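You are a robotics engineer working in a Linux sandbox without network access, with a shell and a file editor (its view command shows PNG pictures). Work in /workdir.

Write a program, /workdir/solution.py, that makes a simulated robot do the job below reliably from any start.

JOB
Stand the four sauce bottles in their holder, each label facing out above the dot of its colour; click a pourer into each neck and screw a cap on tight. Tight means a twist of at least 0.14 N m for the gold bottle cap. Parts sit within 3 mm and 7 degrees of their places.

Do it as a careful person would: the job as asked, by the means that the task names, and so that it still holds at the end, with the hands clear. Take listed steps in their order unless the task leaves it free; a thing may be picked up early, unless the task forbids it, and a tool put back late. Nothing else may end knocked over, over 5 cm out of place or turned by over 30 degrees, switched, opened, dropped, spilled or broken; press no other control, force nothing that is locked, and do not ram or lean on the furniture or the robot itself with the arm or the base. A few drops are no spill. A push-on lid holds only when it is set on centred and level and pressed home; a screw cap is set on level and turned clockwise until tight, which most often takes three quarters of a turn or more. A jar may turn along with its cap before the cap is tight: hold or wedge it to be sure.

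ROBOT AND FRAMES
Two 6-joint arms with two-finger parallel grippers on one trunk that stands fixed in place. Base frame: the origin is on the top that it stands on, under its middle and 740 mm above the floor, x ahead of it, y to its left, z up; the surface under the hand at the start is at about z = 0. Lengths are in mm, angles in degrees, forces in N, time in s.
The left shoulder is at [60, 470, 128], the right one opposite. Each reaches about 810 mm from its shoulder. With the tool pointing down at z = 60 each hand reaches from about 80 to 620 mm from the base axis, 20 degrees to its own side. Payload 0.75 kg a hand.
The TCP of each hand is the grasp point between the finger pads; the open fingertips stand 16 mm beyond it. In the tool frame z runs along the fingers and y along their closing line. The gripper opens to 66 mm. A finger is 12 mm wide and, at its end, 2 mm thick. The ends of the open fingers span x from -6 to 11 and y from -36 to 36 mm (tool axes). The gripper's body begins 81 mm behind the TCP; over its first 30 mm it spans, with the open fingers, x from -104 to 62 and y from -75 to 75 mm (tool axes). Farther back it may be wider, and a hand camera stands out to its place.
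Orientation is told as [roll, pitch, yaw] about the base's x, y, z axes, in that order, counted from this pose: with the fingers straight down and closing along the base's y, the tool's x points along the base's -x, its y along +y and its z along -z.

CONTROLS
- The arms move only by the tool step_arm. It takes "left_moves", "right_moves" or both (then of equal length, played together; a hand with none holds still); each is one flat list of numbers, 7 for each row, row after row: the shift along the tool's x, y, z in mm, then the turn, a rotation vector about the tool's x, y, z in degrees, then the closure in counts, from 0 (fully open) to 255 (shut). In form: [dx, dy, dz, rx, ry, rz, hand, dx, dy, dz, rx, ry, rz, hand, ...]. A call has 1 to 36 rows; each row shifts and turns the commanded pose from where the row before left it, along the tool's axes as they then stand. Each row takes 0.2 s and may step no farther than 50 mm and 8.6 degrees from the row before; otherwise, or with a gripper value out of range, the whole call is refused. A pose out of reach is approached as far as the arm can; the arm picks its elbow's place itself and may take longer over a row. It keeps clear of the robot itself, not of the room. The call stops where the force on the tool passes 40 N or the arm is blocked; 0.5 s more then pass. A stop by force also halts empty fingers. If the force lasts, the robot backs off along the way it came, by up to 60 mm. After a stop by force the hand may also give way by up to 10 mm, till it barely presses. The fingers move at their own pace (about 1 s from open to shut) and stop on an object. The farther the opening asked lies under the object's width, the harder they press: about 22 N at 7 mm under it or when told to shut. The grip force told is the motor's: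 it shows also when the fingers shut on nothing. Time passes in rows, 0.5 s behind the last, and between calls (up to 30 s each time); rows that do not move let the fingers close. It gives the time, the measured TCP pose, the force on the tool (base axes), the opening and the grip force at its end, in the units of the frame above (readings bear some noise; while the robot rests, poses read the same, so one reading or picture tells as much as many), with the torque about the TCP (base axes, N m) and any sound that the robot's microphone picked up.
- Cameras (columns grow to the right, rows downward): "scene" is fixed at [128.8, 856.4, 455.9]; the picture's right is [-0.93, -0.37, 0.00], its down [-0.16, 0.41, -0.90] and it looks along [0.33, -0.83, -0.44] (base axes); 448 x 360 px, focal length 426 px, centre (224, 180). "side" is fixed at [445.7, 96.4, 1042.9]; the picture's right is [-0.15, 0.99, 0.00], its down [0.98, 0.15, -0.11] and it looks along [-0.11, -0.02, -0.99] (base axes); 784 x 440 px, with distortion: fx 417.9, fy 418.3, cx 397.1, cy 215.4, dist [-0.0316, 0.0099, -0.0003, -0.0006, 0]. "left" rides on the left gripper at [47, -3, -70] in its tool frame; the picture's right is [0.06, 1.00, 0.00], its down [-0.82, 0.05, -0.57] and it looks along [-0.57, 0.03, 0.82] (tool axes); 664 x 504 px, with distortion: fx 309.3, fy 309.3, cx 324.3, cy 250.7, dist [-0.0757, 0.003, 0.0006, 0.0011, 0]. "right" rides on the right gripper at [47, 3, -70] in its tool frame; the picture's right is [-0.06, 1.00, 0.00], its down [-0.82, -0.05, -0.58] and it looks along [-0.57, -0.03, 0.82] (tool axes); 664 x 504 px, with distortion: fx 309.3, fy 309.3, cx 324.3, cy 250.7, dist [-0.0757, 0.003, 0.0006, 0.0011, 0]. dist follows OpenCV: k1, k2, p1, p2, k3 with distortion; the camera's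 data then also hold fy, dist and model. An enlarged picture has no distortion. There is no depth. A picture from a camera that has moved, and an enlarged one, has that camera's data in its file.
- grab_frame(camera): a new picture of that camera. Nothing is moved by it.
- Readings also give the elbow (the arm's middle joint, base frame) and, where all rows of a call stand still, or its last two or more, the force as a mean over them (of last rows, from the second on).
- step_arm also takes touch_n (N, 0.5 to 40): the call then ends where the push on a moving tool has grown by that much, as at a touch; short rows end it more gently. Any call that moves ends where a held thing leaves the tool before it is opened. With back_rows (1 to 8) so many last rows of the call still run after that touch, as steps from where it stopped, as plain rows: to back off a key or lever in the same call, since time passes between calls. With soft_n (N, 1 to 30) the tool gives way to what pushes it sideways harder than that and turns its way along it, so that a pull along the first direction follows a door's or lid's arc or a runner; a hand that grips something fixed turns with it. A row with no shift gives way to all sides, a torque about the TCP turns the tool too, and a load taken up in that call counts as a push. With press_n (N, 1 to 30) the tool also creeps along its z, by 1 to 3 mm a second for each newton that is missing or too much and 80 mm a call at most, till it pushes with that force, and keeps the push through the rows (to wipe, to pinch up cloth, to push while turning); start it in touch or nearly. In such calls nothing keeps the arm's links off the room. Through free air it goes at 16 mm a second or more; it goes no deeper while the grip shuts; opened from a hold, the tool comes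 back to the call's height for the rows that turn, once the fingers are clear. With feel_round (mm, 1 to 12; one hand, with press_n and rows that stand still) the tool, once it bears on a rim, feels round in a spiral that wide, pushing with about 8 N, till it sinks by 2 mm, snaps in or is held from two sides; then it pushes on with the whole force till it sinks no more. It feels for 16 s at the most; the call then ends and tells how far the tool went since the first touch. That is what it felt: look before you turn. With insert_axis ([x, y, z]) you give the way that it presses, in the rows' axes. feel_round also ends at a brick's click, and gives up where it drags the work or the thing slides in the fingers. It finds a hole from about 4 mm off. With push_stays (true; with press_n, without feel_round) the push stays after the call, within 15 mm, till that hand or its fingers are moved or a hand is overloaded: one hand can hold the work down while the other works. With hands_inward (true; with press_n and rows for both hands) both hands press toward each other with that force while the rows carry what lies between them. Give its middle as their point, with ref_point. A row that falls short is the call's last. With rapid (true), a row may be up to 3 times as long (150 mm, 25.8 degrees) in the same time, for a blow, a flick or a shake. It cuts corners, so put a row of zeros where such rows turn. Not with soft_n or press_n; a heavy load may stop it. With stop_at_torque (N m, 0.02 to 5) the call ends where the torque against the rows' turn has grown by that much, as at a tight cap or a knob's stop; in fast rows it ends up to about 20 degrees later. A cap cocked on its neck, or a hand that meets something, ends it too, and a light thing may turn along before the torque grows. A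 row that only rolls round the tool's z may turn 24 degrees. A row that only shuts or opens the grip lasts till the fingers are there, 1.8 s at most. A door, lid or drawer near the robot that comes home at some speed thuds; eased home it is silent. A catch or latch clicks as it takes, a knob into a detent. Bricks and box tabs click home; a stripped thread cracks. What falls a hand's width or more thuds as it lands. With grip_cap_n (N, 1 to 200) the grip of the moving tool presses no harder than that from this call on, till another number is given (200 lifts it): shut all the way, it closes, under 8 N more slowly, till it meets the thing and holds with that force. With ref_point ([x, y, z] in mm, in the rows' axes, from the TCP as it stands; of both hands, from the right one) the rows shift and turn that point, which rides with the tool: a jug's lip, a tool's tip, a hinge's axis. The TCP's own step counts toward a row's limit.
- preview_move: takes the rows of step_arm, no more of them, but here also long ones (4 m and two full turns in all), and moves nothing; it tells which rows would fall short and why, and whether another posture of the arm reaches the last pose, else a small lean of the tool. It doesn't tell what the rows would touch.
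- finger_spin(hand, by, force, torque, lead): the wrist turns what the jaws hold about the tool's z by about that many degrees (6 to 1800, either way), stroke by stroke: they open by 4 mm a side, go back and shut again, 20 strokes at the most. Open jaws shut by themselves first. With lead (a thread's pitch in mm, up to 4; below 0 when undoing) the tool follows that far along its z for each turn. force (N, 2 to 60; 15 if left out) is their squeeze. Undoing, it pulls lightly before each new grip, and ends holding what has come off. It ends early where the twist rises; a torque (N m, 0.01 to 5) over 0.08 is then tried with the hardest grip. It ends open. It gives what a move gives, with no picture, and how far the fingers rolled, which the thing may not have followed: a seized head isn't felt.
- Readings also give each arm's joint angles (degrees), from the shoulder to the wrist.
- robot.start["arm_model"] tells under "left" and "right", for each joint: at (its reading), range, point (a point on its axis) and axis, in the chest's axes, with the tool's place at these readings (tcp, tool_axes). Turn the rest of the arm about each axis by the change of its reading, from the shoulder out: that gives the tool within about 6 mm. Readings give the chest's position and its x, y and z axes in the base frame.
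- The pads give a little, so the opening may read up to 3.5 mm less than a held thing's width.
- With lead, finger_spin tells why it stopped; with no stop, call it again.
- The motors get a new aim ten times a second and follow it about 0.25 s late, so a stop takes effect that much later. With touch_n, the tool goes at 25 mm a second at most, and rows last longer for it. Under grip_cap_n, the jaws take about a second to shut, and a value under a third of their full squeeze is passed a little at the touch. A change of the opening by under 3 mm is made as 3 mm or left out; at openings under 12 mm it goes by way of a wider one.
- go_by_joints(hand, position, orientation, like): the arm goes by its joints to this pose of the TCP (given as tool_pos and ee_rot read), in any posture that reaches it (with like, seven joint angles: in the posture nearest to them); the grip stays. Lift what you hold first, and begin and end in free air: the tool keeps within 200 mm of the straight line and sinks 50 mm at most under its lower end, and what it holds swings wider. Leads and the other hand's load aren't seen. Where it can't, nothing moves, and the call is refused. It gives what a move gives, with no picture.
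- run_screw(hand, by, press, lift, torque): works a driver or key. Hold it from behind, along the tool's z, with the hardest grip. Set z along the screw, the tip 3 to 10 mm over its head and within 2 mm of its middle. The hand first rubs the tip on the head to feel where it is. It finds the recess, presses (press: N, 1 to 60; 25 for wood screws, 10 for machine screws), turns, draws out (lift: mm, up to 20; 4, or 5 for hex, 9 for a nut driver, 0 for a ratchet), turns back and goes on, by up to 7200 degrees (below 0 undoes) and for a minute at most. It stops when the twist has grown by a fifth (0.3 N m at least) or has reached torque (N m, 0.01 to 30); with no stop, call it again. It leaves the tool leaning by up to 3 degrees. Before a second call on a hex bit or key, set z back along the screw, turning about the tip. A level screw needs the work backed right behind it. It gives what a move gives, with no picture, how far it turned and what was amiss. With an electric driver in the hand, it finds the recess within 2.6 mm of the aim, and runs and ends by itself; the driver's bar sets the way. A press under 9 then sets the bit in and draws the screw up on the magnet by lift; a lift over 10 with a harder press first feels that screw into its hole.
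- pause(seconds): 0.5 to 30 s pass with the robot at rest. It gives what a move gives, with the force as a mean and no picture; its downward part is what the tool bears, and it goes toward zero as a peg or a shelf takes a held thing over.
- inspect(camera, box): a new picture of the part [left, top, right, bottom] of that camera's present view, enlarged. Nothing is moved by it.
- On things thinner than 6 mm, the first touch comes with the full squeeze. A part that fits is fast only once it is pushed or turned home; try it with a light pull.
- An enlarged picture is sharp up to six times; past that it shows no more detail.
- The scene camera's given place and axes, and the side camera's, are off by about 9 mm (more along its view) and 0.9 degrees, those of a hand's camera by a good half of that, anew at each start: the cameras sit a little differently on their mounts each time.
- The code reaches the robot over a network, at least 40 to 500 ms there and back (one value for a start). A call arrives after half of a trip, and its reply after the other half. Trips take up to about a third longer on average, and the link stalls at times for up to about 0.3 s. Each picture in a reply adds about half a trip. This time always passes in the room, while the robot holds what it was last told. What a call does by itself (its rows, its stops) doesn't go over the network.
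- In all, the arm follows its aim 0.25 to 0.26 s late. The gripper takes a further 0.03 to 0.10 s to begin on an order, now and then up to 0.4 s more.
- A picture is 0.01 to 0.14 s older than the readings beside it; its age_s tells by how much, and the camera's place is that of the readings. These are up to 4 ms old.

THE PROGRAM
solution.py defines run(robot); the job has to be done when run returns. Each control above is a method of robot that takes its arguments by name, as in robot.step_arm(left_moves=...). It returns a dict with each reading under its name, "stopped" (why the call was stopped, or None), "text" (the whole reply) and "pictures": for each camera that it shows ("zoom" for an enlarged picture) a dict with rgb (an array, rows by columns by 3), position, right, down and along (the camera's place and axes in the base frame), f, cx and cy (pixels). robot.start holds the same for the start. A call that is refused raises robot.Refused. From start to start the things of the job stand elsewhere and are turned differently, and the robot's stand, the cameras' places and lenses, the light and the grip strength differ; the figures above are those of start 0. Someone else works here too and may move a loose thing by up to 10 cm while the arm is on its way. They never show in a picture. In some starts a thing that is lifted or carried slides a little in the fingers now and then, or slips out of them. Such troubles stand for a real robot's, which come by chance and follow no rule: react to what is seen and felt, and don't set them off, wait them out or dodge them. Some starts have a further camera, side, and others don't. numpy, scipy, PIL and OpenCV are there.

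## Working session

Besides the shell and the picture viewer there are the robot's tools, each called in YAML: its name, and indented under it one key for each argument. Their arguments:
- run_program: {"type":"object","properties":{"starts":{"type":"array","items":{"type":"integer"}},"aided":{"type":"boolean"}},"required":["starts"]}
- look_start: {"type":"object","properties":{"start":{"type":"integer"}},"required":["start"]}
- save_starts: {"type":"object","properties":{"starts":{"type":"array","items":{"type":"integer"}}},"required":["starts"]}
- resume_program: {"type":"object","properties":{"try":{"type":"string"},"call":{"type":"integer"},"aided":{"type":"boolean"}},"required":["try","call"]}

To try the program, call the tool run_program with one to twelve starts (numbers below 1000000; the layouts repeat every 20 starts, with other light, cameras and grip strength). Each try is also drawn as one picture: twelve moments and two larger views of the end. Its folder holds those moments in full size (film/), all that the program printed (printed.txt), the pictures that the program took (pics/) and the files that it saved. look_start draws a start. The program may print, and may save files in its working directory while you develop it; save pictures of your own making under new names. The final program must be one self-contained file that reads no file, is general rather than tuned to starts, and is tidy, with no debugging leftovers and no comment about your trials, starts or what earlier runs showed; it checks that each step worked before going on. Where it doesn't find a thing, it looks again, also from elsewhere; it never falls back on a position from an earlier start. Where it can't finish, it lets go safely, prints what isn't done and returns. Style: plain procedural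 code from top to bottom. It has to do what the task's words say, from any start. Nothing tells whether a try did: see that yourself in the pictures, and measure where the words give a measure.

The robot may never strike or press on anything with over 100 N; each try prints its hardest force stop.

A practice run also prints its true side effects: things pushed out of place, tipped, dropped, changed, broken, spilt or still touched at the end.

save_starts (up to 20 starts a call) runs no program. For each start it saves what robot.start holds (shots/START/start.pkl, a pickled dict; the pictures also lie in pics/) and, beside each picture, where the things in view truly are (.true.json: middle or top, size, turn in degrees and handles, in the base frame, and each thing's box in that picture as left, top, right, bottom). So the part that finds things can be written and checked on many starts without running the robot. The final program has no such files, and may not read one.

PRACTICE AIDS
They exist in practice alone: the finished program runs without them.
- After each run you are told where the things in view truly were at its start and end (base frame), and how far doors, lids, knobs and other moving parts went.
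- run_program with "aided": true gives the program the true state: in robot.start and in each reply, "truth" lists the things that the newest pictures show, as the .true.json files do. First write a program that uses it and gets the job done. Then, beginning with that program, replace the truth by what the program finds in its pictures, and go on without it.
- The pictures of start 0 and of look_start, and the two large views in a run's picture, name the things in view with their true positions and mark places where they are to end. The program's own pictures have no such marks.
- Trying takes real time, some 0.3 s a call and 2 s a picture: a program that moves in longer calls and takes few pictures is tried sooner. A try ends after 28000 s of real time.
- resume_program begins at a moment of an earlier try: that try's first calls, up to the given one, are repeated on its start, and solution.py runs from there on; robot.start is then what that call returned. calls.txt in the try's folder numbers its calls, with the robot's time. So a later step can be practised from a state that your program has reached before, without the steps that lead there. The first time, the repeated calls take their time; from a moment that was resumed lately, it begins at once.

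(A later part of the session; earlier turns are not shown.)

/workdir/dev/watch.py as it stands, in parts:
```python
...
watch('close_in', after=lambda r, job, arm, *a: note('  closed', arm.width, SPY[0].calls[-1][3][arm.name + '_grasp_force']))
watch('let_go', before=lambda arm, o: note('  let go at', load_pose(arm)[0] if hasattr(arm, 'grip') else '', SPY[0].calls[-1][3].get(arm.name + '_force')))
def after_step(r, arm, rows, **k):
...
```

```bash
cd /workdir && cat src/f_job.py
```

```text
# ---------------------------------------------------------------- keeping track

def on_holder(job, thing):
    return thing.kind in SEATS and gap_to(job.holder, np.r_[thing.p[:2], 0][None])[0] < 0


def loose_parts(job, kind):
    fitted = [slot.parts[kind] for slot in job.slots if kind in slot.parts]
    return [thing for thing in job.things if thing.kind == kind and not any(thing is other for other in fitted)]


def shift_holder(job, p, yaw):
    """Give the holder a new pose; what stands in it goes along."""
    holder, carried = job.holder, [arm.load for arm in job.arms]
    for thing in job.things:
        if on_holder(job, thing) and not any(thing is other for other in carried):
            thing.p, thing.yaw = p + about_z(yaw - holder.yaw) @ (thing.p - holder.p), thing.yaw + yaw - holder.yaw
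    holder.p, holder.yaw = p, yaw


def locate(job, view, thing, reach, rise=0.):
    """Correct a thing's pose from a view."""
    if thing is job.holder:
        fit = fit_outline(view, holder_outline, thing.p * [1, 1, 0], about_z(thing.yaw),
                          [reach, reach, 2, .005, .005, .05], (12, 8, 5, 3, 2, 2))
        if fit and fit.count > 35:
            unseen = fit.R[:, 0] * (np.sum(abs(fit.points[:, 1]) < POCKET_HALF - 1) < 8)
            return shift_holder(job, fit.p - unseen * (unseen @ (fit.p - thing.p)),
                                thing.yaw + wrap(bearing(fit.R[:, 0]) - thing.yaw))
    elif thing.kind not in SEATS:
        scores, places = fit_silhouettes(view, thing.upright, thing.p + UP * thing.height, reach, [(thing.yaw, thing.tilt)])
        if scores[0] > .3:
            thing.p = places[0] - UP * thing.height
            return None
    else:
        fit = seek_part(view, thing.kind, thing.p, reach, rise)
        if fit:
            thing.p = fit.p
            if thing.kind == 'bottle' and not on_holder(job, thing):
                turned = wrap(bottle_yaw([view], fit.p) - thing.yaw, np.pi / 2)
                thing.yaw += turned
                if abs(turned) > 12 * DEG and label_is_known(thing):
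                    thing.faces, thing.tint = np.zeros(4), None
                    raise Trouble('a bottle has been turned')
            return None
    raise Lost(f'a {thing.kind} is not where it was')


def locate_neighbours(job, view, thing):
    for other in job.things:
        if other.kind in SEATS and other is not thing and not on_holder(job, other) and apart(other.p, thing.p) < 140:
            fit = seek_part(view, other.kind, other.p, 10)
            if fit and fit.score > .7:
                other.p = fit.p


def lacks(job, kind):
    return sum(thing.kind in (kind, 'fallen ' + kind) for thing in job.things) < len(POCKETS)


def add_parts(job, views, known):
    """List the parts that these views show; whatever is not plainly one of the known ones is examined closely."""
    def wanted(kind, p):
        return lacks(job, kind) and room_for(p[None] + 5 * UP, job.things) > SHAPES[kind][0][0] / 2

    places = likely_places(views)
    for value, kind, p in places:
        part = wanted(kind, p) and confirm_part(views, kind, p)
        if part and part.score * value > .3 and wanted(kind, part.p):
            twins = [old for old in known if old.kind == kind and apart(old.p, part.p) < 8]
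            if twins and kind == 'bottle' and abs(wrap(part.yaw - twins[0].yaw, np.pi / 2)) < 8 * DEG:
                part.yaw, part.faces, part.tint = twins[0].yaw, twins[0].faces, twins[0].tint
            if twins or not job.slots:
                job.things.append(part)
    looks = 0
    guesses = [(tell_rest(steepest(views, p + 20 * UP), kind, p, 24)[0], value, kind, p)
               for value, kind, p in places if wanted(kind, p)]
    for score, value, kind, p in sorted(guesses, key=lambda guess: -guess[0] * guess[1]):
        if score > .5 and wanted(kind, p) and looks < 8:
            part, looks = examine(job, kind, p), looks + 1
            if part and wanted(kind, part.p):
                job.things.append(part)


def take_stock(job, views):
    """List the loose parts anew from pictures of the whole table; looks again from elsewhere if some are missing."""
    loose = [thing for kind in SEATS for thing in loose_parts(job, kind) + loose_parts(job, 'fallen ' + kind)
             if not (on_holder(job, thing) and confirm_part(views, kind, thing.p))]
    job.things = [thing for thing in job.things if not any(thing is other for other in loose)]
    known = [thing for thing in loose if thing is not job.handled]
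    add_parts(job, views, known)
    if any(lacks(job, kind) for kind in SEATS):
        add_parts(job, [hide_fingers(view) for view in scan(job, .4)], known)


def look_over(job):
    """Find the holder and the loose parts again."""
    views = [hide_fingers(view) for view in scan(job)]
    fits = spot_holder(views, .04, 60)
    if fits:
        turned = np.median([wrap(bearing(fit.R[:, 0]) - job.holder.yaw, np.pi) for fit in fits])
        shift_holder(job, np.median([fit.p for fit in fits], 0) * [1, 1, 0], job.holder.yaw + turned)
    take_stock(job, views)


# ---------------------------------------------------------------- taking and leaving

PAD = np.array([3., 0., 11.])


def holds(arm):
    return arm.widths[0] < arm.width < arm.widths[1]


def load_pose(arm):
    p, R = tool_pose(arm)
    return p + R @ arm.grip.p, bearing((R @ arm.grip.R)[:, 0])


def load_tilt(arm):
    return np.arccos(min((tool_pose(arm)[1] @ arm.grip.R)[2, 2], 1))


def measure_load(arm, view):
    """Correct the pose of the held part in the hand from a view; tells whether it was seen."""
    kind, grip, (p, R) = arm.load.kind, arm.grip, tool_pose(arm)
    if not holds(arm):
        raise Lost(f'a {kind} has slipped out of the fingers')
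    own = about_y(np.arctan2(grip.R[0, 2], grip.R[2, 2]))
    foot = own.T @ (grip.p - PAD)
    fit = kind in SEATS and seek_held(view, kind, p + R @ PAD, R @ own, foot, 5 if kind == 'pourer' else 14)
    if fit:
        arm.grip = Record(p=R.T @ (fit.p + fit.R @ foot - p), R=R.T @ fit.R @ own.T @ grip.R)
    return bool(fit)


def close_in(job, arm, thing, grip, yaw):
    """From just above a thing, put the fingers round it and shut them."""
    at, R = hand_pose(grip, thing.p, yaw)
    move_to(arm, at, R)
    if np.linalg.norm(trim(arm, PAD, at + R @ PAD, 1.2, 1.5 if thing.kind == 'pourer' else 3)) > 8:
        raise Trouble(f'the hand does not get to a {thing.kind}')
    set_opening(arm, 0)
    arm.widths = HOLDS[thing.kind].widths
    if not holds(arm):
        raise Lost(f'the fingers missed a {thing.kind}')
    p, actual = tool_pose(arm)
    swung, shift = about_y(turn_vector(actual.T @ R)[1]), actual.T @ (at + R @ PAD - p) - PAD
    arm.grip = Record(p=PAD + shift * [1, 0, 1] + swung @ (grip.p - PAD), R=swung @ grip.R)


def pick_up(job, way):
    arm, thing, hold = way.arm, way.thing, HOLDS[way.thing.kind]

    def yaw():
        return way.yaw if thing.round else thing.yaw

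    job.handled = thing
    make_way(job, arm)
    arm.opening = 66.
    travel(job, arm, way_down(arm, way.grip, thing.p, yaw(), hold.far))
    view = hide_fingers(snap(arm))
    locate(job, view, thing, 18)
    locate_neighbours(job, view, thing)
    if rate_grip(job, arm, thing.kind, way.grip, thing.p, yaw(), [thing]) == np.inf:
        raise Trouble(f'there is no room for the hand at a {thing.kind}')
    at, R = hand_pose(way.grip, thing.p, yaw())
    arm.opening = hold.opening
    move_to(arm, at - R[:, 2] * hold.near, R, FAST / 2)
    locate(job, hide_fingers(snap(arm), arm.width), thing, 6, 2.5)
    close_in(job, arm, thing, way.grip, yaw())
    arm.load = thing


def carry_to(job, arm, p, yaw, height):
    """Bring the held thing to this height above a place."""
    travel(job, arm, way_down(arm, arm.grip, p + UP * height, yaw) or way_down(arm, arm.grip, p, yaw, height))


def lower_to(arm, p, yaw, free=True):
    move_to(arm, *hand_pose(arm.grip, p, yaw), free=free)


def let_go(arm, opening, pushing=True):
    """Open the fingers and withdraw; a pushing hand draws back a little at once, so that it does not sink."""
    if arm.load is not None:
        arm.load.p, arm.load.yaw = load_pose(arm)
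    arm.load, arm.opening = None, opening
    begin = [-6 if arm.command is None else -4] if pushing else [0, 0, 0]
    step(arm, [[0, 0, back, 0, 0, 0] for back in (*begin, 0, 0, 0, 0, -16, -16)])
    arm.command = None


def set_down(job, arm, spot, yaw):
    thing = arm.load
    carry_to(job, arm, spot, yaw, 35)
    measure_load(arm, snap(arm))
    lower_to(arm, spot + 12 * UP, yaw)
    lower_to(arm, spot - UP, yaw, free=False)
    let_go(arm, HOLDS[thing.kind].opening)
    thing.p[2] = 0
    rise(job, arm)
    if not label_is_known(thing):
        thing.tint = None


def relay(job, things, takers, keep_clear=()):
    """Set the first of these things that can be fetched down where one of its takers can grip it from straight above."""
    for thing, arms in zip(things, takers):
        plan = plan_relay(job, thing, arms, keep_clear)
        if plan:
            pick_up(job, plan[0])
            return set_down(job, plan[0].arm, *plan[1:])
    raise Lost(f'no way was found to fetch a {things[0].kind}')


def raise_part(job, way, grip, spot, yaw):
    """Put a fallen part down anew; how it then rests has to be seen."""
    job.lost = True
    pick_up(job, way)
    arm = way.arm
    change = arm.grip.R @ way.grip.R.T
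    arm.grip = Record(p=arm.grip.p + change @ (grip.p - way.grip.p), R=change @ grip.R)
    set_down(job, arm, spot, yaw)


def move_holder(job, way, stations):
    """Carry the empty holder through these stations, or slide a filled one by a bottle.

    The hand then eases off, so as not to leave that bottle wedged in its pocket.
    """
    arm, holder, turned = way.arm, job.holder, stations[-1].yaw - job.holder.yaw
    pick_up(job, way)
    job.home = job.home or make_thing('holder', holder.p, holder.yaw)
    if holder.kind == 'holder':
        for station, height in [(station, 6) for station in [holder] + stations] + [(stations[-1], -1)]:
            lower_to(arm, station.p + height * UP, station.yaw, free=False)
    else:
        for station in stations:
            start = tool_pose(arm)[0]
            lower_to(arm, station.p, station.yaw, free=False)
        p, R = tool_pose(arm)
        move_to(arm, p + 7 * unit((start - p) * [1, 1, 0]), about_z(np.clip(-turned / 4, -4 * DEG, 4 * DEG)) @ R, free=False)
    arm.load = None
    shift_holder(job, *load_pose(arm))
    let_go(arm, HOLDS[holder.kind].opening)
    rise(job, arm)
    locate(job, hide_fingers(snap(arm), arm.width), holder, 12)


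def bring_holder_in_reach(job):
    """Move the holder, if need be, to where a hand can turn over each slot."""
    stations = plan_holder(job)
    if not stations:
        return
    for thing in in_the_way(job, stations):
        relay(job, [thing], [job.arms], stations)
    way = plan_holder_grip(job, stations[-1])
    if way is None:
        raise Trouble('no way was found to move the holder')
    move_holder(job, way, stations)
    if holder_slack(job) < 3:
        raise Trouble('the holder is still out of reach')


def holder_is_displaced(job):
    return job.home is not None and (apart(job.holder.p, job.home.p) > 42 or abs(wrap(job.holder.yaw - job.home.yaw)) > 26 * DEG)


def put_holder_back(job):
    """Slide the full holder back, and see that each cap is still straight above its pocket."""
    move_holder(job, *plan_return(job))
    if holder_is_displaced(job):
        raise Trouble('the holder is not back')
    for slot in job.slots:
        place = slot_place(job, slot, 'cap')
        view = look_down(job, arms_for(job, slot)[0], place + 16 * UP, 200, ROUND_FROM_FRONT)
        fit = view and seek_part(view, 'cap', place, 5)
        if view and not (fit and apart(fit.p, place) < 6.5):
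            raise Trouble('a bottle leans in its pocket')


# ---------------------------------------------------------------- the three steps

# How far a cap goes down in a turn, and about how many turns it takes.
PITCH, THREAD_TURNS = 3., 3.


def sight_pocket(job, arm, slot):
    """Carry a bottle to beside its pocket, where it does not hide the holder, and see where the pocket is."""
    seat, yaw = slot_place(job, slot, 'bottle'), job.holder.yaw

    def room(p):
        path = way_down(arm, arm.grip, p, yaw, 140)
        return min(slack(arm, p), room_along(job, arm, path, arm.width)) if path else -np.inf

    across = hand_pose(arm.grip, seat, yaw)[1][:, 1]
    carry_to(job, arm, max(seat + 75 * across, seat - 75 * across, key=room), yaw, 140)
    view = snap(arm)
    measure_load(arm, view)
    locate(job, view, job.holder, 10)
    return slot_place(job, slot, 'bottle')


def stands_over(arm, seat):
    """How high the held part stands over its seat; infinite if it is askew or cannot be seen."""
    upright = measure_load(arm, snap(arm)) and load_tilt(arm) < 8 * DEG
    return load_pose(arm)[0][2] - seat[2] if upright else np.inf


def sink_bottle(job, arm, seat):
    """Lower a bottle into its pocket, feeling round for it if it stays on the rim; tells whether it went in."""
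    carry_to(job, arm, seat, job.holder.yaw, 80)
    lower_to(arm, seat + 36 * UP, job.holder.yaw)
    measure_load(arm, snap(arm))
    trim(arm, arm.grip.p, seat + 34 * UP, 1, 5)
    lower_to(arm, seat - 2 * UP, job.holder.yaw, free=False)
    height = stands_over(arm, seat)
    if 6 < height < np.inf:
        step(arm, np.zeros((10, 6)), press_n=12, feel_round=4)
        height = stands_over(arm, seat)
    return height < 6


def stand_bottle(job, way, slot):
    arm, bottle = way.arm, way.thing
    pick_up(job, way)
    if not sink_bottle(job, arm, sight_pocket(job, arm, slot)):
        raise Lost('a bottle does not go into its pocket')
    seat = slot_place(job, slot, 'bottle')
    let_go(arm, 54)
    rise(job, arm)
    bottle.p = seat
    locate(job, hide_fingers(snap(arm), arm.width), bottle, 6)
    bottle.faces = np.array([.25, 0, 0, 0])
    read_label(job, bottle)
    if abs(wrap(bottle.yaw - job.holder.yaw)) > 40 * DEG:
        raise Trouble('a label does not face out')
    if tint_misses(bottle).argmin() != slot.colour:
        raise Trouble('a bottle is not of its dot\'s colour')
    bottle.p, bottle.yaw = seat, job.holder.yaw
    slot.parts['bottle'] = bottle


def unwound_yaw(arm, p):
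    """The hand's yaw over a place at which the wrist has its longest clockwise turn ahead."""
    return inverse(arm, np.r_[p[:2], 150], downward(0))[5] - arm.joint_errors[5] + 160 * DEG


def hold_over(job, arm, base, height):
    """Centre the held part this high above its seat on another part; gives the seat and the yaw."""
    yaw = unwound_yaw(arm, base.p)
    rise_to_seat = UP * (SEATS[arm.load.kind] - SEATS[base.kind])
    carry_to(job, arm, base.p + rise_to_seat - 24 * heading(yaw), yaw, 50)
    view = snap(arm)
    measure_load(arm, view)
    locate(job, view, base, 14, 2)
    seat = base.p + rise_to_seat
    lower_to(arm, seat + 42 * UP, yaw)
    lower_to(arm, seat + height * UP, yaw)
    measure_load(arm, snap(arm))
    trim(arm, arm.grip.p, seat + height * UP, .7, 2.5)
    return seat, yaw


def take_hold(job, arm, part):
    """Shut the fingers on a pourer or cap that sits on its bottle."""
    close_in(job, arm, part, make_grip(part.kind), bearing(tool_pose(arm)[1][:, 0]))


def press_till_click(arm):
    return any('snap' in str(step(arm, np.zeros((10, 6)), press_n=force, feel_round=3).get('heard')) for force in (20, 28))


def set_pourer_in(job, way, slot):
    arm = way.arm
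    pick_up(job, way)
    for _ in range(2):
        seat, _ = hold_over(job, arm, slot.parts['bottle'], 14)
        slot.clicked = press_till_click(arm)
        if slot.clicked or holds(arm) and tool_pose(arm)[0][2] < SEATS['pourer'] + way.grip.p[2] + 2:
            way.thing.p = np.r_[seat[:2], SEATS['pourer']]
            slot.parts['pourer'], arm.load = way.thing, None
            return click_home(job, arm, slot)
    raise Trouble('a pourer does not go into its neck')


def click_home(job, arm, slot):
    """Let go of a pourer in its neck and see that it is home; one that has not clicked is taken anew and pressed again."""
    pourer = slot.parts['pourer']
    for _ in range(3):
        let_go(arm, 40)
        find_command(arm)
        locate(job, hide_fingers(snap(arm), arm.width), pourer, 8, 8)
        if slot.clicked and pourer.p[2] < SEATS['pourer'] + 4:
            return
        take_hold(job, arm, pourer)
        slot.clicked = press_till_click(arm) or slot.clicked
    raise Trouble('a pourer does not click home')


def roll(arm, angle, rate, lead=0., **options):
    """Turn the hand about its own axis, rate at most in a row, going lead along it for each turn."""
    count = int(np.clip(np.ceil(abs(angle) / rate), 1, 36))
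    reply = step(arm, [[0, 0, lead * angle / count / (2 * np.pi), 0, 0, angle / count / DEG]] * count, **options)
    arm.command = None
    return reply


def twist(arm):
    """One clockwise stroke with a cap in the fingers; tells whether the cap then stands a firm twist."""
    reply = roll(arm, 152 * DEG - arm.q[5], 9 * DEG, PITCH, stop_at_torque=.25)
    torques = [reply[arm.name + '_ft_torque'][2]]
    if reply['stopped'] or torques[0] > .17:
        while len(torques) < 4 and max(torques) < .3:
            torques.append(step(arm, [[0, 0, 0, 0, 0, 2]] * 2 + [[0] * 6] * 2)[arm.name + '_ft_torque'][2])
        roll(arm, -3 * DEG, 3 * DEG)
    return max(torques) > .21


def leave_cap(job, arm, slot, doubt):
    """Let go of a cap, unwind the wrist above it and see where the cap is; its height is known to within doubt.

    The fingers open wide before they rise, as a cap can cling to one of them and take its bottle along.
    """
    cap = slot.parts['cap']
    cap.p = np.r_[load_pose(arm)[0][:2], cap_home(slot) + PITCH * max(THREAD_TURNS - slot.turns, 0)]
    let_go(arm, 64, pushing=False)
    roll(arm, -160 * DEG - arm.q[5], 23 * DEG)
    find_command(arm)
    locate(job, hide_fingers(snap(arm), arm.width), cap, 6, doubt)


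def cap_home(slot):
    return slot.parts['pourer'].p[2] + SEATS['cap'] - SEATS['pourer']


def set_cap_on(job, way, slot):
    arm = way.arm
    pick_up(job, way)
    seat, yaw = hold_over(job, arm, slot.parts['pourer'], 20)
    lower_to(arm, seat + 7 * UP, yaw, free=False)
    way.thing.p, slot.turns = seat + 7 * UP, 0.
    slot.parts['cap'], arm.load = way.thing, None
    screw_tight(job, arm, slot)


def screw_tight(job, arm, slot):
    """Turn a cap stroke by stroke till it is tight; one that binds early and high is cocked, and is turned back."""
    cap = slot.parts['cap']
    for _ in range(9):
        start = arm.q[5]
        tight = twist(arm)
        slot.turns += (arm.q[5] - start) / (2 * np.pi)
        early = tight and slot.turns < THREAD_TURNS - 1
        leave_cap(job, arm, slot, 9 if early else 1.5)
        if tight and not (early and cap.p[2] > cap_home(slot) + 3):
            return
        if tight:
            roll(arm, 150 * DEG - arm.q[5], 23 * DEG)
            find_command(arm)
            take_hold(job, arm, cap)
            roll(arm, -160 * DEG - arm.q[5], 12 * DEG, PITCH)
            slot.turns = max(slot.turns - .85, 0)
            leave_cap(job, arm, slot, 9)
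        take_hold(job, arm, cap)
    raise Trouble('a cap does not come tight')


def resume(job, kind, slot):
    """Go on with a pourer or cap that was left on its bottle, if it is still there."""
    part = slot.parts[kind]
    arm = max(job.arms, key=lambda arm: slack(arm, part.p))
    make_way(job, arm)
    arm.opening = 64.
    travel(job, arm, way_down(arm, make_grip(kind), part.p, unwound_yaw(arm, part.p), 40))
    fit = seek_part(hide_fingers(snap(arm), arm.width), kind, part.p, 10, 5)
    if not fit or fit.score < CLEAR_MATCH[kind]:
        job.handled = slot.parts.pop(kind)
        part.p = part.p * [1, 1, 0]
        raise Lost(f'a {kind} has come off its bottle')
    part.p = fit.p
    take_hold(job, arm, part)
    (screw_tight if kind == 'cap' else click_home)(job, arm, slot)


# ---------------------------------------------------------------- the job

STEPS = {'bottle': stand_bottle, 'pourer': set_pourer_in, 'cap': set_cap_on}
# How many troubles are borne, and how many things are moved at most, for each kind of part.
PATIENCE, MOST_ROUNDS = 8, 36


def pair_up(job, kind, slots):
    """Which loose part may go to which of these slots."""
    parts = loose_parts(job, kind)
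    if kind != 'bottle':
        return list(product(parts, slots))
    for bottle in parts:
        if bottle.tint is None:
            read_label(job, bottle)
    parts = [bottle for bottle in parts if bottle.tint is not None]
    return min((list(zip(parts, order)) for order in permutations(slots, len(parts))), default=[],
               key=lambda pairs: sum(tint_misses(bottle)[slot.colour] for bottle, slot in pairs))


def advance(job, kind, slots):
    """Fit a part of this kind at one of these slots, or bring one nearer."""
    if holder_slack(job) < 0:
        return bring_holder_in_reach(job)
    for slot in slots:
        if kind in slot.parts:
            resume(job, kind, slot)
            return slot.done.append(kind)
    for thing in job.things:
        plan = thing.kind.startswith('fallen') and plan_raising(job, thing)
        if plan:
            return raise_part(job, *plan)
    pairs = pair_up(job, kind, slots)
    if not pairs:
        raise Lost(f'no {kind} was found')
    options = [(plan_direct(job, part, slot), slot) for part, slot in pairs if kind != 'bottle' or label_is_known(part)]
    options = [(way, slot) for way, slot in options if way]
    if not options:
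        pairs.sort(key=lambda pair: min(apart(pair[0].p, arm.shoulder) for arm in arms_for(job, pair[1])))
        return relay(job, [part for part, _ in pairs], [arms_for(job, slot) for _, slot in pairs])
    way, slot = min(options, key=lambda option: option[0].cost + apart(option[0].thing.p, option[0].arm.shoulder) / 80)
    STEPS[kind](job, way, slot)
    return slot.done.append(kind)


def free_hands(job):
    """Set down what a hand still holds, and lift both hands clear."""
    for arm in job.arms:
        if arm.load is not None and arm.load is not job.holder and holds(arm):
            found = plan_spot(job, arm, arm.load, arm.grip, *free_spots(job, arm.load, [arm]))
            if found:
                set_down(job, arm, *found)
        if arm.opening == 0:
            let_go(arm, min(arm.width + 16, 66))
        rise(job, arm)


def persist(job, action, *arguments):
    """Do an action; after a trouble get ready to try again. Tells whether it went well."""
    try:
        if job.unsettled:
            free_hands(job)
        if job.lost:
            look_over(job)
        job.unsettled = job.lost = False
        action(job, *arguments)
        return True
    except Exception as trouble:
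        job.troubles.append(str(trouble))
        for arm in job.arms:
            arm.failed.append(arm.q)
        dropped = any(arm.load is not None and not holds(arm) for arm in job.arms)
        job.unsettled, job.lost = True, job.lost or dropped or isinstance(trouble, Lost)
        return False


def insist(job, action):
    return any(persist(job, action) for _ in range(3))


def get_bearings(job):
    job.things = [make_thing('post', (0, 0, 0))] + [make_thing('shoulder', arm.shoulder * [1, 1, 0]) for arm in job.arms]
    views = [hide_fingers(view) for view in survey(job)]
    job.things += spot_leaflet(views[:12]) + spot_walls(views[:12])
    take_stock(job, views[:12])
    read_dots(job, views)


def park_both(job):
    for arm in job.arms:
        arm.opening = 66.
        park(job, arm)


def run(robot):
    arms = [make_arm(robot, 'left', 1), make_arm(robot, 'right', -1)]
    job = Record(arms=arms, things=[], slots=[], troubles=[], handled=None, home=None, unsettled=False, lost=False)
    if insist(job, get_bearings):
        insist(job, bring_holder_in_reach)
    for level, kind in enumerate(STEPS):
        limit = len(job.troubles) + PATIENCE
        for _ in range(MOST_ROUNDS):
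            slots = [slot for slot in job.slots if len(slot.done) == level]
            if slots and len(job.troubles) < limit:
                persist(job, advance, kind, slots)
    undone = [f'the {kind} at the {COLOURS[slot.colour]} dot' for slot in job.slots for kind in STEPS if kind not in slot.done]
    if holder_is_displaced(job) and (undone or not insist(job, put_holder_back)):
        undone.append('putting the holder back')
    job.lost = False
    insist(job, park_both)
    if undone or not job.slots:
        print('Not done:', ', '.join(undone) or 'everything', '- troubles:', '; '.join(job.troubles) or 'none')
    else:
        print('Done: four bottles stand in the holder, with pourers clicked in and caps tight.')
```

```bash
cd /workdir && sed -i "s/watch('let_go', before=lambda arm, o: /watch('let_go', before=lambda arm, o, pushing=True: /" dev/watch.py && ./mk.sh && wc -l solution.py && cat src/a_base.py src/c_move.py
```

```text
2201 solution.py
"""Stand four sauce bottles in their holder, click a pourer into each neck and screw a cap on.

Lengths are in mm and angles in radians. A pose is a position and a rotation matrix.
"""
from contextlib import suppress
from itertools import permutations, product
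from types import SimpleNamespace as Record

import cv2
import numpy as np
from scipy.optimize import least_squares
from scipy.spatial.transform import Rotation

DEG = np.pi / 180
UP = np.array([0., 0., 1.])


class Trouble(Exception):
    """A step did not work out."""


class Lost(Trouble):
    """A thing is no longer where it was last seen."""


# ---------------------------------------------------------------- geometry

def about_z(angle):
    c, s = np.cos(angle), np.sin(angle)
    return np.array([[c, -s, 0], [s, c, 0], [0, 0, 1]])


def about_y(angle):
    c, s = np.cos(angle), np.sin(angle)
    return np.array([[c, 0, s], [0, 1, 0], [-s, 0, c]])


def turn(vector):
    return cv2.Rodrigues(np.array(vector, float))[0]


def turn_vector(R):
    return Rotation.from_matrix(R).as_rotvec()


def unit(vector):
    return vector / np.maximum(np.linalg.norm(vector, axis=-1, keepdims=True), 1e-9)


def swing(start, end):
    """The smallest rotation that takes one direction into another."""
    axis = np.cross(start, end)
    return turn(unit(axis) * np.arctan2(np.linalg.norm(axis), start @ end))


def wrap(angle, period=2 * np.pi):
    return (angle + period / 2) % period - period / 2


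def heading(angle):
    return np.array([np.cos(angle), np.sin(angle), 0.])


def bearing(vector):
    return np.arctan2(vector[1], vector[0])


def apart(a, b):
    """Distance seen from above."""
    return np.hypot(a[0] - b[0], a[1] - b[1])


def downward(yaw, lean=0.):
    """Tool axes: fingers down, camera side toward yaw, leaning about the closing line."""
    return about_z(yaw) @ about_y(lean) @ np.diag([1., -1., -1.])


# ---------------------------------------------------------------- arm model

UPPER_ARM = np.array([59.55, 0., 300.])
FOREARM = 300.
WRIST_TO_TCP = 199.8
STRAIGHT = np.arctan2(UPPER_ARM[0], UPPER_ARM[2])
JOINT_LOW = np.array([-74.5, -95, 31, -120, 20, -168]) * DEG
JOINT_HIGH = np.array([74.5, 66, 165, 120, 122, 168]) * DEG
WAIST_OUTWARD = 64 * DEG
READ_AXES = np.diag([-1., 1., -1.])


def forward(arm, q):
    """Tool pose for waist, shoulder, elbow, forearm roll, wrist pitch and wrist roll."""
    upper = about_z(q[0]) @ about_y(q[1])
    fore = upper @ about_y(q[2])
    R = fore @ about_z(q[3]) @ about_y(q[4]) @ about_z(q[5])
    return arm.shoulder + upper @ UPPER_ARM + fore[:, 2] * FOREARM + R[:, 2] * WRIST_TO_TCP, R


def inverse(arm, p, R):
    """Joint angles for a tool pose; the elbow is straight where the pose is too far."""
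    wrist = p - R[:, 2] * WRIST_TO_TCP - arm.shoulder
    upper = np.linalg.norm(UPPER_ARM)
    bend = np.arccos(np.clip((wrist @ wrist - upper ** 2 - FOREARM ** 2) / (2 * upper * FOREARM), -1, 1))
    lift = (np.arctan2(np.hypot(wrist[0], wrist[1]), wrist[2]) - STRAIGHT
            - np.arctan2(FOREARM * np.sin(bend), upper + FOREARM * np.cos(bend)))
    rest = (about_z(bearing(wrist)) @ about_y(lift + bend + STRAIGHT)).T @ R
    return np.array([bearing(wrist), lift, bend + STRAIGHT, np.arctan2(rest[1, 2], rest[0, 2]),
                     np.arccos(np.clip(rest[2, 2], -1, 1)), np.arctan2(rest[2, 1], -rest[2, 0])])


def tool_pose(arm, q=None):
    """The true pose of the tool, now or at the readings q."""
    p, R = forward(arm, (arm.q if q is None else q) + arm.joint_errors)
    return p + arm.foot_error, R


def joints_for(arm, p, R):
    """The readings at which the tool truly has this pose, or None if it is out of reach."""
    q = inverse(arm, p - arm.foot_error, R) - arm.joint_errors
    return q if (q > JOINT_LOW).all() and (q < JOINT_HIGH).all() and q[0] * arm.side < WAIST_OUTWARD else None


def read_pose(reply, name):
    R = Rotation.from_euler('xyz', reply[name + '_ee_rot'], degrees=True).as_matrix() @ READ_AXES
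    return np.array(reply[name + '_tool_pos'], float), R


def make_arm(robot, name, side):
    arm = Record(robot=robot, name=name, shoulder=np.array([60., 470. * side, 128.]), side=side,
                 joint_errors=np.zeros(6), foot_error=np.zeros(3), command=None, extra_lag=np.zeros((2, 6)),
                 opening=66., load=None, widths=(0, 0), table=None, failed=[])
    take_readings(arm, robot.start)
    p, R = read_pose(robot.start, name)
    picture = robot.start['pictures'][name]
    arm.given_mount = R.T @ (picture['position'] - p), R.T @ camera_axes(picture)
    arm.mount = arm.given_mount
    return arm


def take_readings(arm, reply):
    arm.q = inverse(arm, *read_pose(reply, arm.name))
    arm.width = reply[arm.name + '_grip_width']
    return reply


# ---------------------------------------------------------------- room

# Each kind is a stack of upright boxes: half length, half width, corner radius, top.
SHAPES = {'holder': [(155, 37, 0, 32)], 'filled holder': [(155, 37, 0, 32)],
          'bottle': [(21.5, 21.5, 3, 86), (16, 16, 16, 104)],
          'cap': [(16.5, 16.5, 16.5, 32)], 'pourer': [(13, 13, 13, 12), (7, 7, 7, 23)],
          'fallen bottle': [(52, 21.5, 3, 43)], 'fallen cap': [(16.5, 16.5, 3, 33)], 'fallen pourer': [(13, 13, 8, 26)],
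          'post': [(50, 50, 50, 900)], 'shoulder': [(75, 75, 75, 200)], 'wall': [(200, 1000, 0, 900)]}
LEAFLET_HALF, LEAFLET_TOP, LEAFLET_LEAN = 210., 265., 160.
HAND_BOXES = [((-22, 25), (-75, 75), (-104, -76)), ((25, 64), (-12, 12), (-94, -66)),
              ((-122, -20), (-25, 25), (-142, -94)), ((-40, 35), (-28, 28), (-235, -104))]
HAND_BODY = np.array([point for box in HAND_BOXES for point in
                      product(*(np.linspace(low, high, 2 + int((high - low) / 26)) for low, high in box))])
HAND_FLANKS = HAND_BODY[abs(HAND_BODY[:, 1]) > 30]
TRAVEL_HEIGHT = 165.


def make_thing(kind, p, yaw=0.):
    return Record(kind=kind, p=np.array(p, float), yaw=yaw, round=kind in ('cap', 'pourer'), faces=np.zeros(4), tint=None)


def hand_points(opening):
    rise, across, out, side = np.array(list(product((0, 10, 22, 36, 50, 65, 82), (-1, 0, 1), (0, 1), (-1, 1)))).T
    width = opening / 2 + np.where(out, 2 + np.minimum(.39 * rise, 26), .06 * rise)
    return np.vstack([HAND_BODY, np.column_stack([3 + across * np.minimum(5 + .28 * rise, 26), side * width, 16 - rise])])


def gap_to(thing, points):
    """How far each point is from a thing."""
    x, y, z = ((points - thing.p) @ about_z(thing.yaw)).T
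    if thing.kind == 'leaflet':
        face = (z * LEAFLET_LEAN - x * LEAFLET_TOP) / np.hypot(LEAFLET_LEAN, LEAFLET_TOP)
        return np.max([abs(y) - LEAFLET_HALF, face, z - LEAFLET_TOP], 0) - 6
    gaps = []
    for half_x, half_y, radius, top in SHAPES[thing.kind]:
        dx, dy = abs(x) - half_x + radius, abs(y) - half_y + radius
        side = np.hypot(np.maximum(dx, 0), np.maximum(dy, 0)) + np.minimum(np.maximum(dx, dy), 0) - radius
        gaps.append(np.hypot(np.maximum(side, 0), np.maximum(z - top, 0)) + np.minimum(np.maximum(side, z - top), 0))
    return np.min(gaps, 0)


def room_for(points, things):
    return min(gap_to(thing, points).min() for thing in things)


def load_points(arm):
    """Points round the foot of what the hand holds, in the tool's axes."""
    if arm.load is None:
        return np.zeros((0, 3))
    half_x, half_y = SHAPES[arm.load.kind][0][:2]
    return arm.grip.p + np.array(list(product((-half_x, 0, half_x), (-half_y, 0, half_y), (0,)))) @ arm.grip.R.T


def room_along(job, arm, path, opening, spare=()):
    """The least gap between the hand with its load and anything not spared, over a list of readings."""
    shape = np.vstack([hand_points(opening), load_points(arm)])
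    points = np.vstack([p + shape @ R.T for p, R in (tool_pose(arm, q) for q in path)])
    others = [thing for thing in job.things if not any(thing is other for other in (arm.load, *spare))]
    return room_for(points, others)


# ---------------------------------------------------------------- moving

# How far each joint's command stays ahead of its reading after a move down or up its range,
# and how that grows with each metre that the wrist is out from the shoulder.
LAG = np.array([[-.12, -.3, -.75, -.2, -.17, -.2], [.12, .55, .05, .2, .17, .2]]) * DEG
LAG_BY_REACH = np.array([[0, -4.4, 0, 0, 0, 0], [0, -1.7, 0, 0, 0, 0]]) * DEG
LAG_RANGE = np.array([.1, .9, .5, .1, .2, .1]) * DEG
FAST, SLOW = 40., 10.


def closure(opening):
    return float(np.clip(255 * (1 - opening / 66), 0, 255))


def step(arm, rows, **options):
    moves = [float(value) for row in rows for value in (*row, closure(arm.opening))]
    reply = take_readings(arm, arm.robot.step_arm(**{arm.name + '_moves': moves}, **options))
    if reply['stopped'] or 'press_n' in options or any('out of reach' in key for key in reply):
        arm.command = None
    return reply


def set_opening(arm, opening):
    arm.opening = opening
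    return step(arm, np.zeros((2, 6)))


def subdivide(path, limit):
    """The same way through joint space in steps of limited size."""
    result = [path[0]]
    for a, b in zip(path, path[1:]):
        result += list(np.linspace(a, b, 2 + int(abs(b - a).max() / limit))[1:])
    return np.array(result)


def rows_through(arm, commands, speed):
    """Rows that lead through these joint commands, starting and ending gently."""
    commands = subdivide(commands, 2 * DEG)

    def rows_between(angles):
        poses = [forward(arm, q) for q in angles]
        return np.array([[*R.T @ (p2 - p), *turn_vector(R.T @ R2) / DEG] for (p, R), (p2, R2) in zip(poses, poses[1:])])

    fine = rows_between(commands)
    cost = np.maximum(np.linalg.norm(fine[:, :3], axis=1) / speed, np.linalg.norm(fine[:, 3:], axis=1) / min(8, speed / 2))
    cost = np.r_[0, np.cumsum(cost + 1e-6)]
    shares = np.r_[.5, np.ones(int(np.ceil(max(cost[-1] - 1, 0)))), .5]
    marks = np.r_[0, np.cumsum(shares)] * cost[-1] / shares.sum()
    return rows_between(np.column_stack([np.interp(marks, cost, joint) for joint in commands.T]))


def lags(arm, q):
    reach = UPPER_ARM[0] * np.cos(q[1]) + UPPER_ARM[2] * np.sin(q[1]) + FOREARM * np.sin(q[1] + q[2])
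    return LAG + LAG_BY_REACH * reach / 1000 + arm.extra_lag


def play(arm, commands, speed):
    """Send a list of joint commands that begins with the present one."""
    rows = np.vstack([rows_through(arm, commands, speed), np.zeros((1 + (speed < FAST), 6))])
    arm.command = None if arm.command is None else commands[-1]
    for first in range(0, len(rows), 36):
        reply = step(arm, rows[first:first + 36])
        if reply['stopped']:
            raise Trouble(f'the {arm.name} arm was stopped: {reply["stopped"]}')


def present_command(arm):
    return arm.q + lags(arm, arm.q).mean(0) if arm.command is None else arm.command


def follow(arm, path, speed=FAST, free=True):
    """Lead the arm through a list of readings, each joint's command running ahead by its lag.

    A move in free air also tells how large the lags really are.
    """
    commands, last, run = [present_command(arm)], arm.q, np.zeros(6)
    for q in path:
        move = np.where(abs(q - last) > .02 * DEG, q - last, 0)
        commands.append(q + np.where(move == 0, commands[-1] - last, np.choose(move > 0, lags(arm, q))))
        commands[-1][2] = max(commands[-1][2], STRAIGHT + 16.5 * DEG)
        last, run = q, np.where(run * move < 0, 0, run) + move
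    play(arm, commands, speed)
    if free and speed < FAST and arm.command is not None and last[2] > 42 * DEG:
        driven = np.array([run < -DEG, run > DEG])
        arm.extra_lag = np.clip(arm.extra_lag + .5 * driven * (last - arm.q), -LAG_RANGE, LAG_RANGE)


def find_command(arm):
    """After a stop or a press the arm's aim is unknown; a move by joints in free air sets it anew."""
    if arm.command is None:
        command = np.clip(present_command(arm), JOINT_LOW - DEG, JOINT_HIGH + DEG)
        p, R = forward(arm, command)
        angles = Rotation.from_matrix(R @ READ_AXES).as_euler('xyz', degrees=True)
        like = np.insert(command * [-arm.side, 1, 1, -arm.side, 1, -arm.side] / DEG, 2, 0)
        with suppress(arm.robot.Refused):
            take_readings(arm, arm.robot.go_by_joints(hand=arm.name, position=p.tolist(), orientation=angles.tolist(),
                                                      like=like.tolist()))
            arm.command = command


def joints_leaning(arm, p, R, most):
    """Readings for a pose, leaning the fingers outward by up to most where it is too far."""
    axis = np.cross(unit((p - arm.shoulder) * [1, 1, 0]), UP)
    for lean in np.arange(0, most + 1e-6, DEG):
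        q = joints_for(arm, p, turn(axis * lean) @ R)
        if q is not None:
            return q
    return None


def straight(arm, start, end, R, most=0.):
    """Readings along a straight line, or None if part of it is out of reach."""
    path = [joints_leaning(arm, p, R, most) for p in np.linspace(start, end, 2 + int(np.linalg.norm(end - start) / 15))]
    return None if any(q is None for q in path) else path


def rise(job, arm):
    """Go straight up till the fingers and their load clear everything on the table."""
    p, R = tool_pose(arm)
    lowest = (p + np.vstack([hand_points(66), load_points(arm)]) @ R.T)[:, 2].min()
    if lowest < TRAVEL_HEIGHT - 15:
        axis, path = np.cross(unit((p - arm.shoulder) * [1, 1, 0]), UP), []
        for height in np.linspace(0, TRAVEL_HEIGHT - lowest, 2 + int((TRAVEL_HEIGHT - lowest) / 15))[1:]:
            for lean in np.arange(30) * DEG:
                q = inverse(arm, p + UP * height - arm.foot_error, turn(axis * lean) @ R) - arm.joint_errors
                if q[2] > min(JOINT_LOW[2], arm.q[2]):
                    break
            path.append(q)
        follow(arm, path, FAST / 2)
    find_command(arm)


def travel(job, arm, path):
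    """Go high up to the start of a list of readings, past the leaflet if need be, and then along it."""
    if path is None:
        raise Trouble(f'a place is out of the {arm.name} arm\'s reach')
    rise(job, arm)

    def drawn_in(q):
        return np.r_[q[0], -8 * DEG, 82 * DEG, 0, 100 * DEG, q[5]]

    here, there = arm.q, path[0]
    ways = [[there], [drawn_in((here + there) / 2), there], [drawn_in(here), drawn_in(there), there]]
    rooms = [min(room_along(job, arm, subdivide([here] + way, 4 * DEG), 66), 20) for way in ways]
    way = ways[int(np.argmax(np.array(rooms) - [0, 2, 4]))]
    follow(arm, list(subdivide([here] + way, 10 * DEG)[1:]) + list(path[1:]))


def park(job, arm):
    goal = joints_for(arm, arm.shoulder + [270, 10 * arm.side, 172], downward(np.pi))
    if abs(goal - arm.q)[:3].max() > 8 * DEG:
        travel(job, arm, [goal])


def move_to(arm, p, R, speed=SLOW, free=True):
    path = straight(arm, tool_pose(arm)[0], p, R, 28 * DEG)
    if path is None:
        raise Trouble(f'a place is out of the {arm.name} arm\'s reach')
    follow(arm, path[1:], speed, free)


def trim(arm, point, target, sideways, upward):
    """Bring a point that rides with the tool to a target, within these tolerances.

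    The shoulder sticks too much for small turns, so the lighter joints make them.
    """
    def place(q):
        p, R = tool_pose(arm, q)
        return p + R @ point

    for _ in range(5):
        miss = target - place(arm.q)
        if np.hypot(*miss[:2]) < sideways and abs(miss[2]) < upward or np.linalg.norm(miss) > 14:
            break
        slopes = np.array([place(arm.q + change) - place(arm.q) for change in np.eye(6) * 1e-3]).T * 1e3
        used = [0 if abs(miss @ unit(slopes[:, 0])) > 2.5 else 3, 4] + [2] * int(abs(miss[2]) > upward)
        turns, command = np.zeros(6), present_command(arm)
        turns[used] = np.linalg.solve(slopes[:len(used), used], miss[:len(used)])
        way = np.sign(turns) * (abs(turns) * np.linalg.norm(slopes, axis=0) > .6 * sideways)
        lead = way * (arm.q + np.choose(way > 0, lags(arm, arm.q)) - command)
        play(arm, [command, command + way * (abs(turns) + np.clip(lead, 0, DEG))], SLOW)
    return target - place(arm.q)


# ---------------------------------------------------------------- looking

ALL_ROUND = np.arange(0, 360, 15) * DEG
ROUND_FROM_FRONT = ALL_ROUND[np.argsort(abs(ALL_ROUND - np.pi))]
CLEAR_RAY = np.array([-np.sin(11 * DEG), 0, np.cos(11 * DEG)])


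def snap(arm):
    return make_view(arm, arm.robot.grab_frame(camera=arm.name)['pictures'][arm.name])


def hide_fingers(view, opening=66.):
    """A copy of the view with the fingers blanked out."""
    p, R = tool_pose(view.arm, view.q)
    fingers, rgb = hand_points(opening)[len(HAND_BODY):], view.rgb.copy()
    fingers = fingers[(p + fingers @ R.T - view.p) @ view.R[:, 2] > 8]
    for side in (-1, 1):
        pixels = project(view, p + fingers[fingers[:, 1] * side > 0] @ R.T)
        corners = np.vstack([pixels + rim for rim in product((-5, 5), repeat=2)]).astype('i4')
        cv2.fillConvexPoly(rgb, cv2.convexHull(corners), (np.nan,) * 3)
    return Record(**{**vars(view), 'rgb': rgb})


def snap_enlarged(arm, target, radius):
    """An enlarged picture of what lies within radius of a point."""
    given = arm.robot.start['pictures'][arm.name]
    whole = Record(arm=arm, q=arm.q, f=given['f'], centre=np.array([given['cx'], given['cy']]), dist=np.zeros(5))
    place_view(whole)
    size = np.array(given['rgb'].shape[1::-1])
    half = size / size[1] * np.clip(1.2 * radius * whole.f / ((target - whole.p) @ whole.R[:, 2]), 42, size[1] / 2)
    middle = np.clip(project(whole, target), half, size - half)
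    reply = arm.robot.inspect(camera=arm.name, box=[int(edge) for edge in np.r_[middle - half, middle + half]])
    return hide_fingers(make_view(arm, reply['pictures']['zoom']))


def make_way(job, arm):
    """Park the other arm."""
    park(job, job.arms[arm is job.arms[0]])


def in_sight(job, eye, points, spare):
    """Whether nothing on the table stands between an eye and these points."""
    rays = (points + (eye - points) * np.linspace(0, 1, 50)[:, None, None] ** 2).reshape(-1, 3)
    return room_for(rays, [thing for thing in job.things if thing is not spare]) > 1


def look_sideways(job, target, radius, worth):
    """Take an enlarged picture of a place from the side, from wherever worth(eye) is greatest."""
    options = []
    for arm, yaw, distance in product(job.arms, ALL_ROUND, (150, 220, 320, 440)):
        eye = np.r_[(target + heading(yaw) * distance)[:2], TRAVEL_HEIGHT + 100]
        q = joints_for(arm, eye - downward(yaw) @ arm.mount[0], downward(yaw))
        if q is not None and apart(eye, arm.shoulder) > 170:
            options.append((worth(eye), abs(q - arm.q)[[0, 1, 5]] @ [.06, .03, .02], arm, q))
    for value, _, arm, q in sorted(options, key=lambda option: option[1] - option[0]):
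        if value > 0 and room_along(job, arm, [q], 66) > 25:
            make_way(job, arm)
            arm.opening = 66.
            travel(job, arm, [q])
            return snap_enlarged(arm, target, radius)
    return None


def viewpoint(job, arm, target, eye, yaws):
    """Readings that put the camera at eye with the target clear of the fingers, for the first yaw that works."""
    for yaw in yaws:
        R = swing(downward(yaw) @ CLEAR_RAY, unit(target - eye)) @ downward(yaw)
        q = joints_for(arm, eye - R @ arm.mount[0], R)
        if q is not None and q[4] > 35 * DEG and room_along(job, arm, [q], 66) > 25:
            return q
    return None


def look_down(job, arm, target, distance, yaws, aside=0., slant=0., radius=None):
    """Take a picture of a place from above, or from nearer the shoulder where that is out of reach.

    With a radius, the picture is enlarged.
    """
    toward = unit((arm.shoulder - target) * [1, 1, 0])
    inward = heading(-arm.side * JOINT_HIGH[0] + arm.side * np.pi / 2)
    for slope, shift in sorted(product(np.arange(slant, 1.7, .1), np.arange(0, 1, .2)), key=sum):
        eye = target + distance * unit(UP + toward * slope + np.cross(UP, toward) * aside + inward * shift)
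        eye = target + (eye - target) * max(1, (TRAVEL_HEIGHT + 90 - target[2]) / (eye - target)[2])
        q = viewpoint(job, arm, target, eye, yaws)
        if q is not None:
            make_way(job, arm)
            arm.opening = 66.
            travel(job, arm, [q])
            return snap_enlarged(arm, target, radius) if radius else snap(arm)
    return None


def scan(job, aside=0.):
    """Pictures of the whole table, taken with both hands."""
    places = ((130, 330), (130, 80), (340, 80), (560, 80), (560, 380), (340, 380))
    views = [look_down(job, arm, np.array([x, y * arm.side, 0.]), 400, [np.pi + aside], aside, .35 * (x > 500))
             for arm in job.arms for x, y in places]
    return [view for view in views if view]


def survey(job):
    """Look the table over and calibrate both arms on the holder; gives the pictures."""
    for arm in job.arms:
        find_command(arm)
    views = scan(job)
    fits = [fit for view in views for fit in spot_holder([view])]
    if not fits:
        raise Trouble('the holder was not found')
    rough = max(fits, key=lambda fit: fit.count)
    place, across = np.median([fit.p for fit in fits], 0) * [1, 1, 0], bearing(rough.R[:, 1])
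    for arm in job.arms[::-1]:
        own = across + np.pi * (heading(across) @ (place - arm.shoulder) > 0)
        for distance, aside, slant, twist in ((270, -.45, 0, 0), (260, 0, .6, 0), (270, .45, 0, 0), (270, 0, 0, np.pi)):
            view = look_down(job, arm, place, distance, own + twist + np.array([0, .4, -.4, .8, -.8]), aside, slant)
            if view:
                views.append(view)
                fits += spot_holder([view])
    fingers = [spot_fingers(arm, [view for view in views if view.arm is arm]) for arm in job.arms]
    place, yaw = adjust_arms(job.arms, fits, fingers)
    for view in views:
        place_view(view)
    job.holder = make_thing('holder', place, yaw)
    job.things.append(job.holder)
    return views
```

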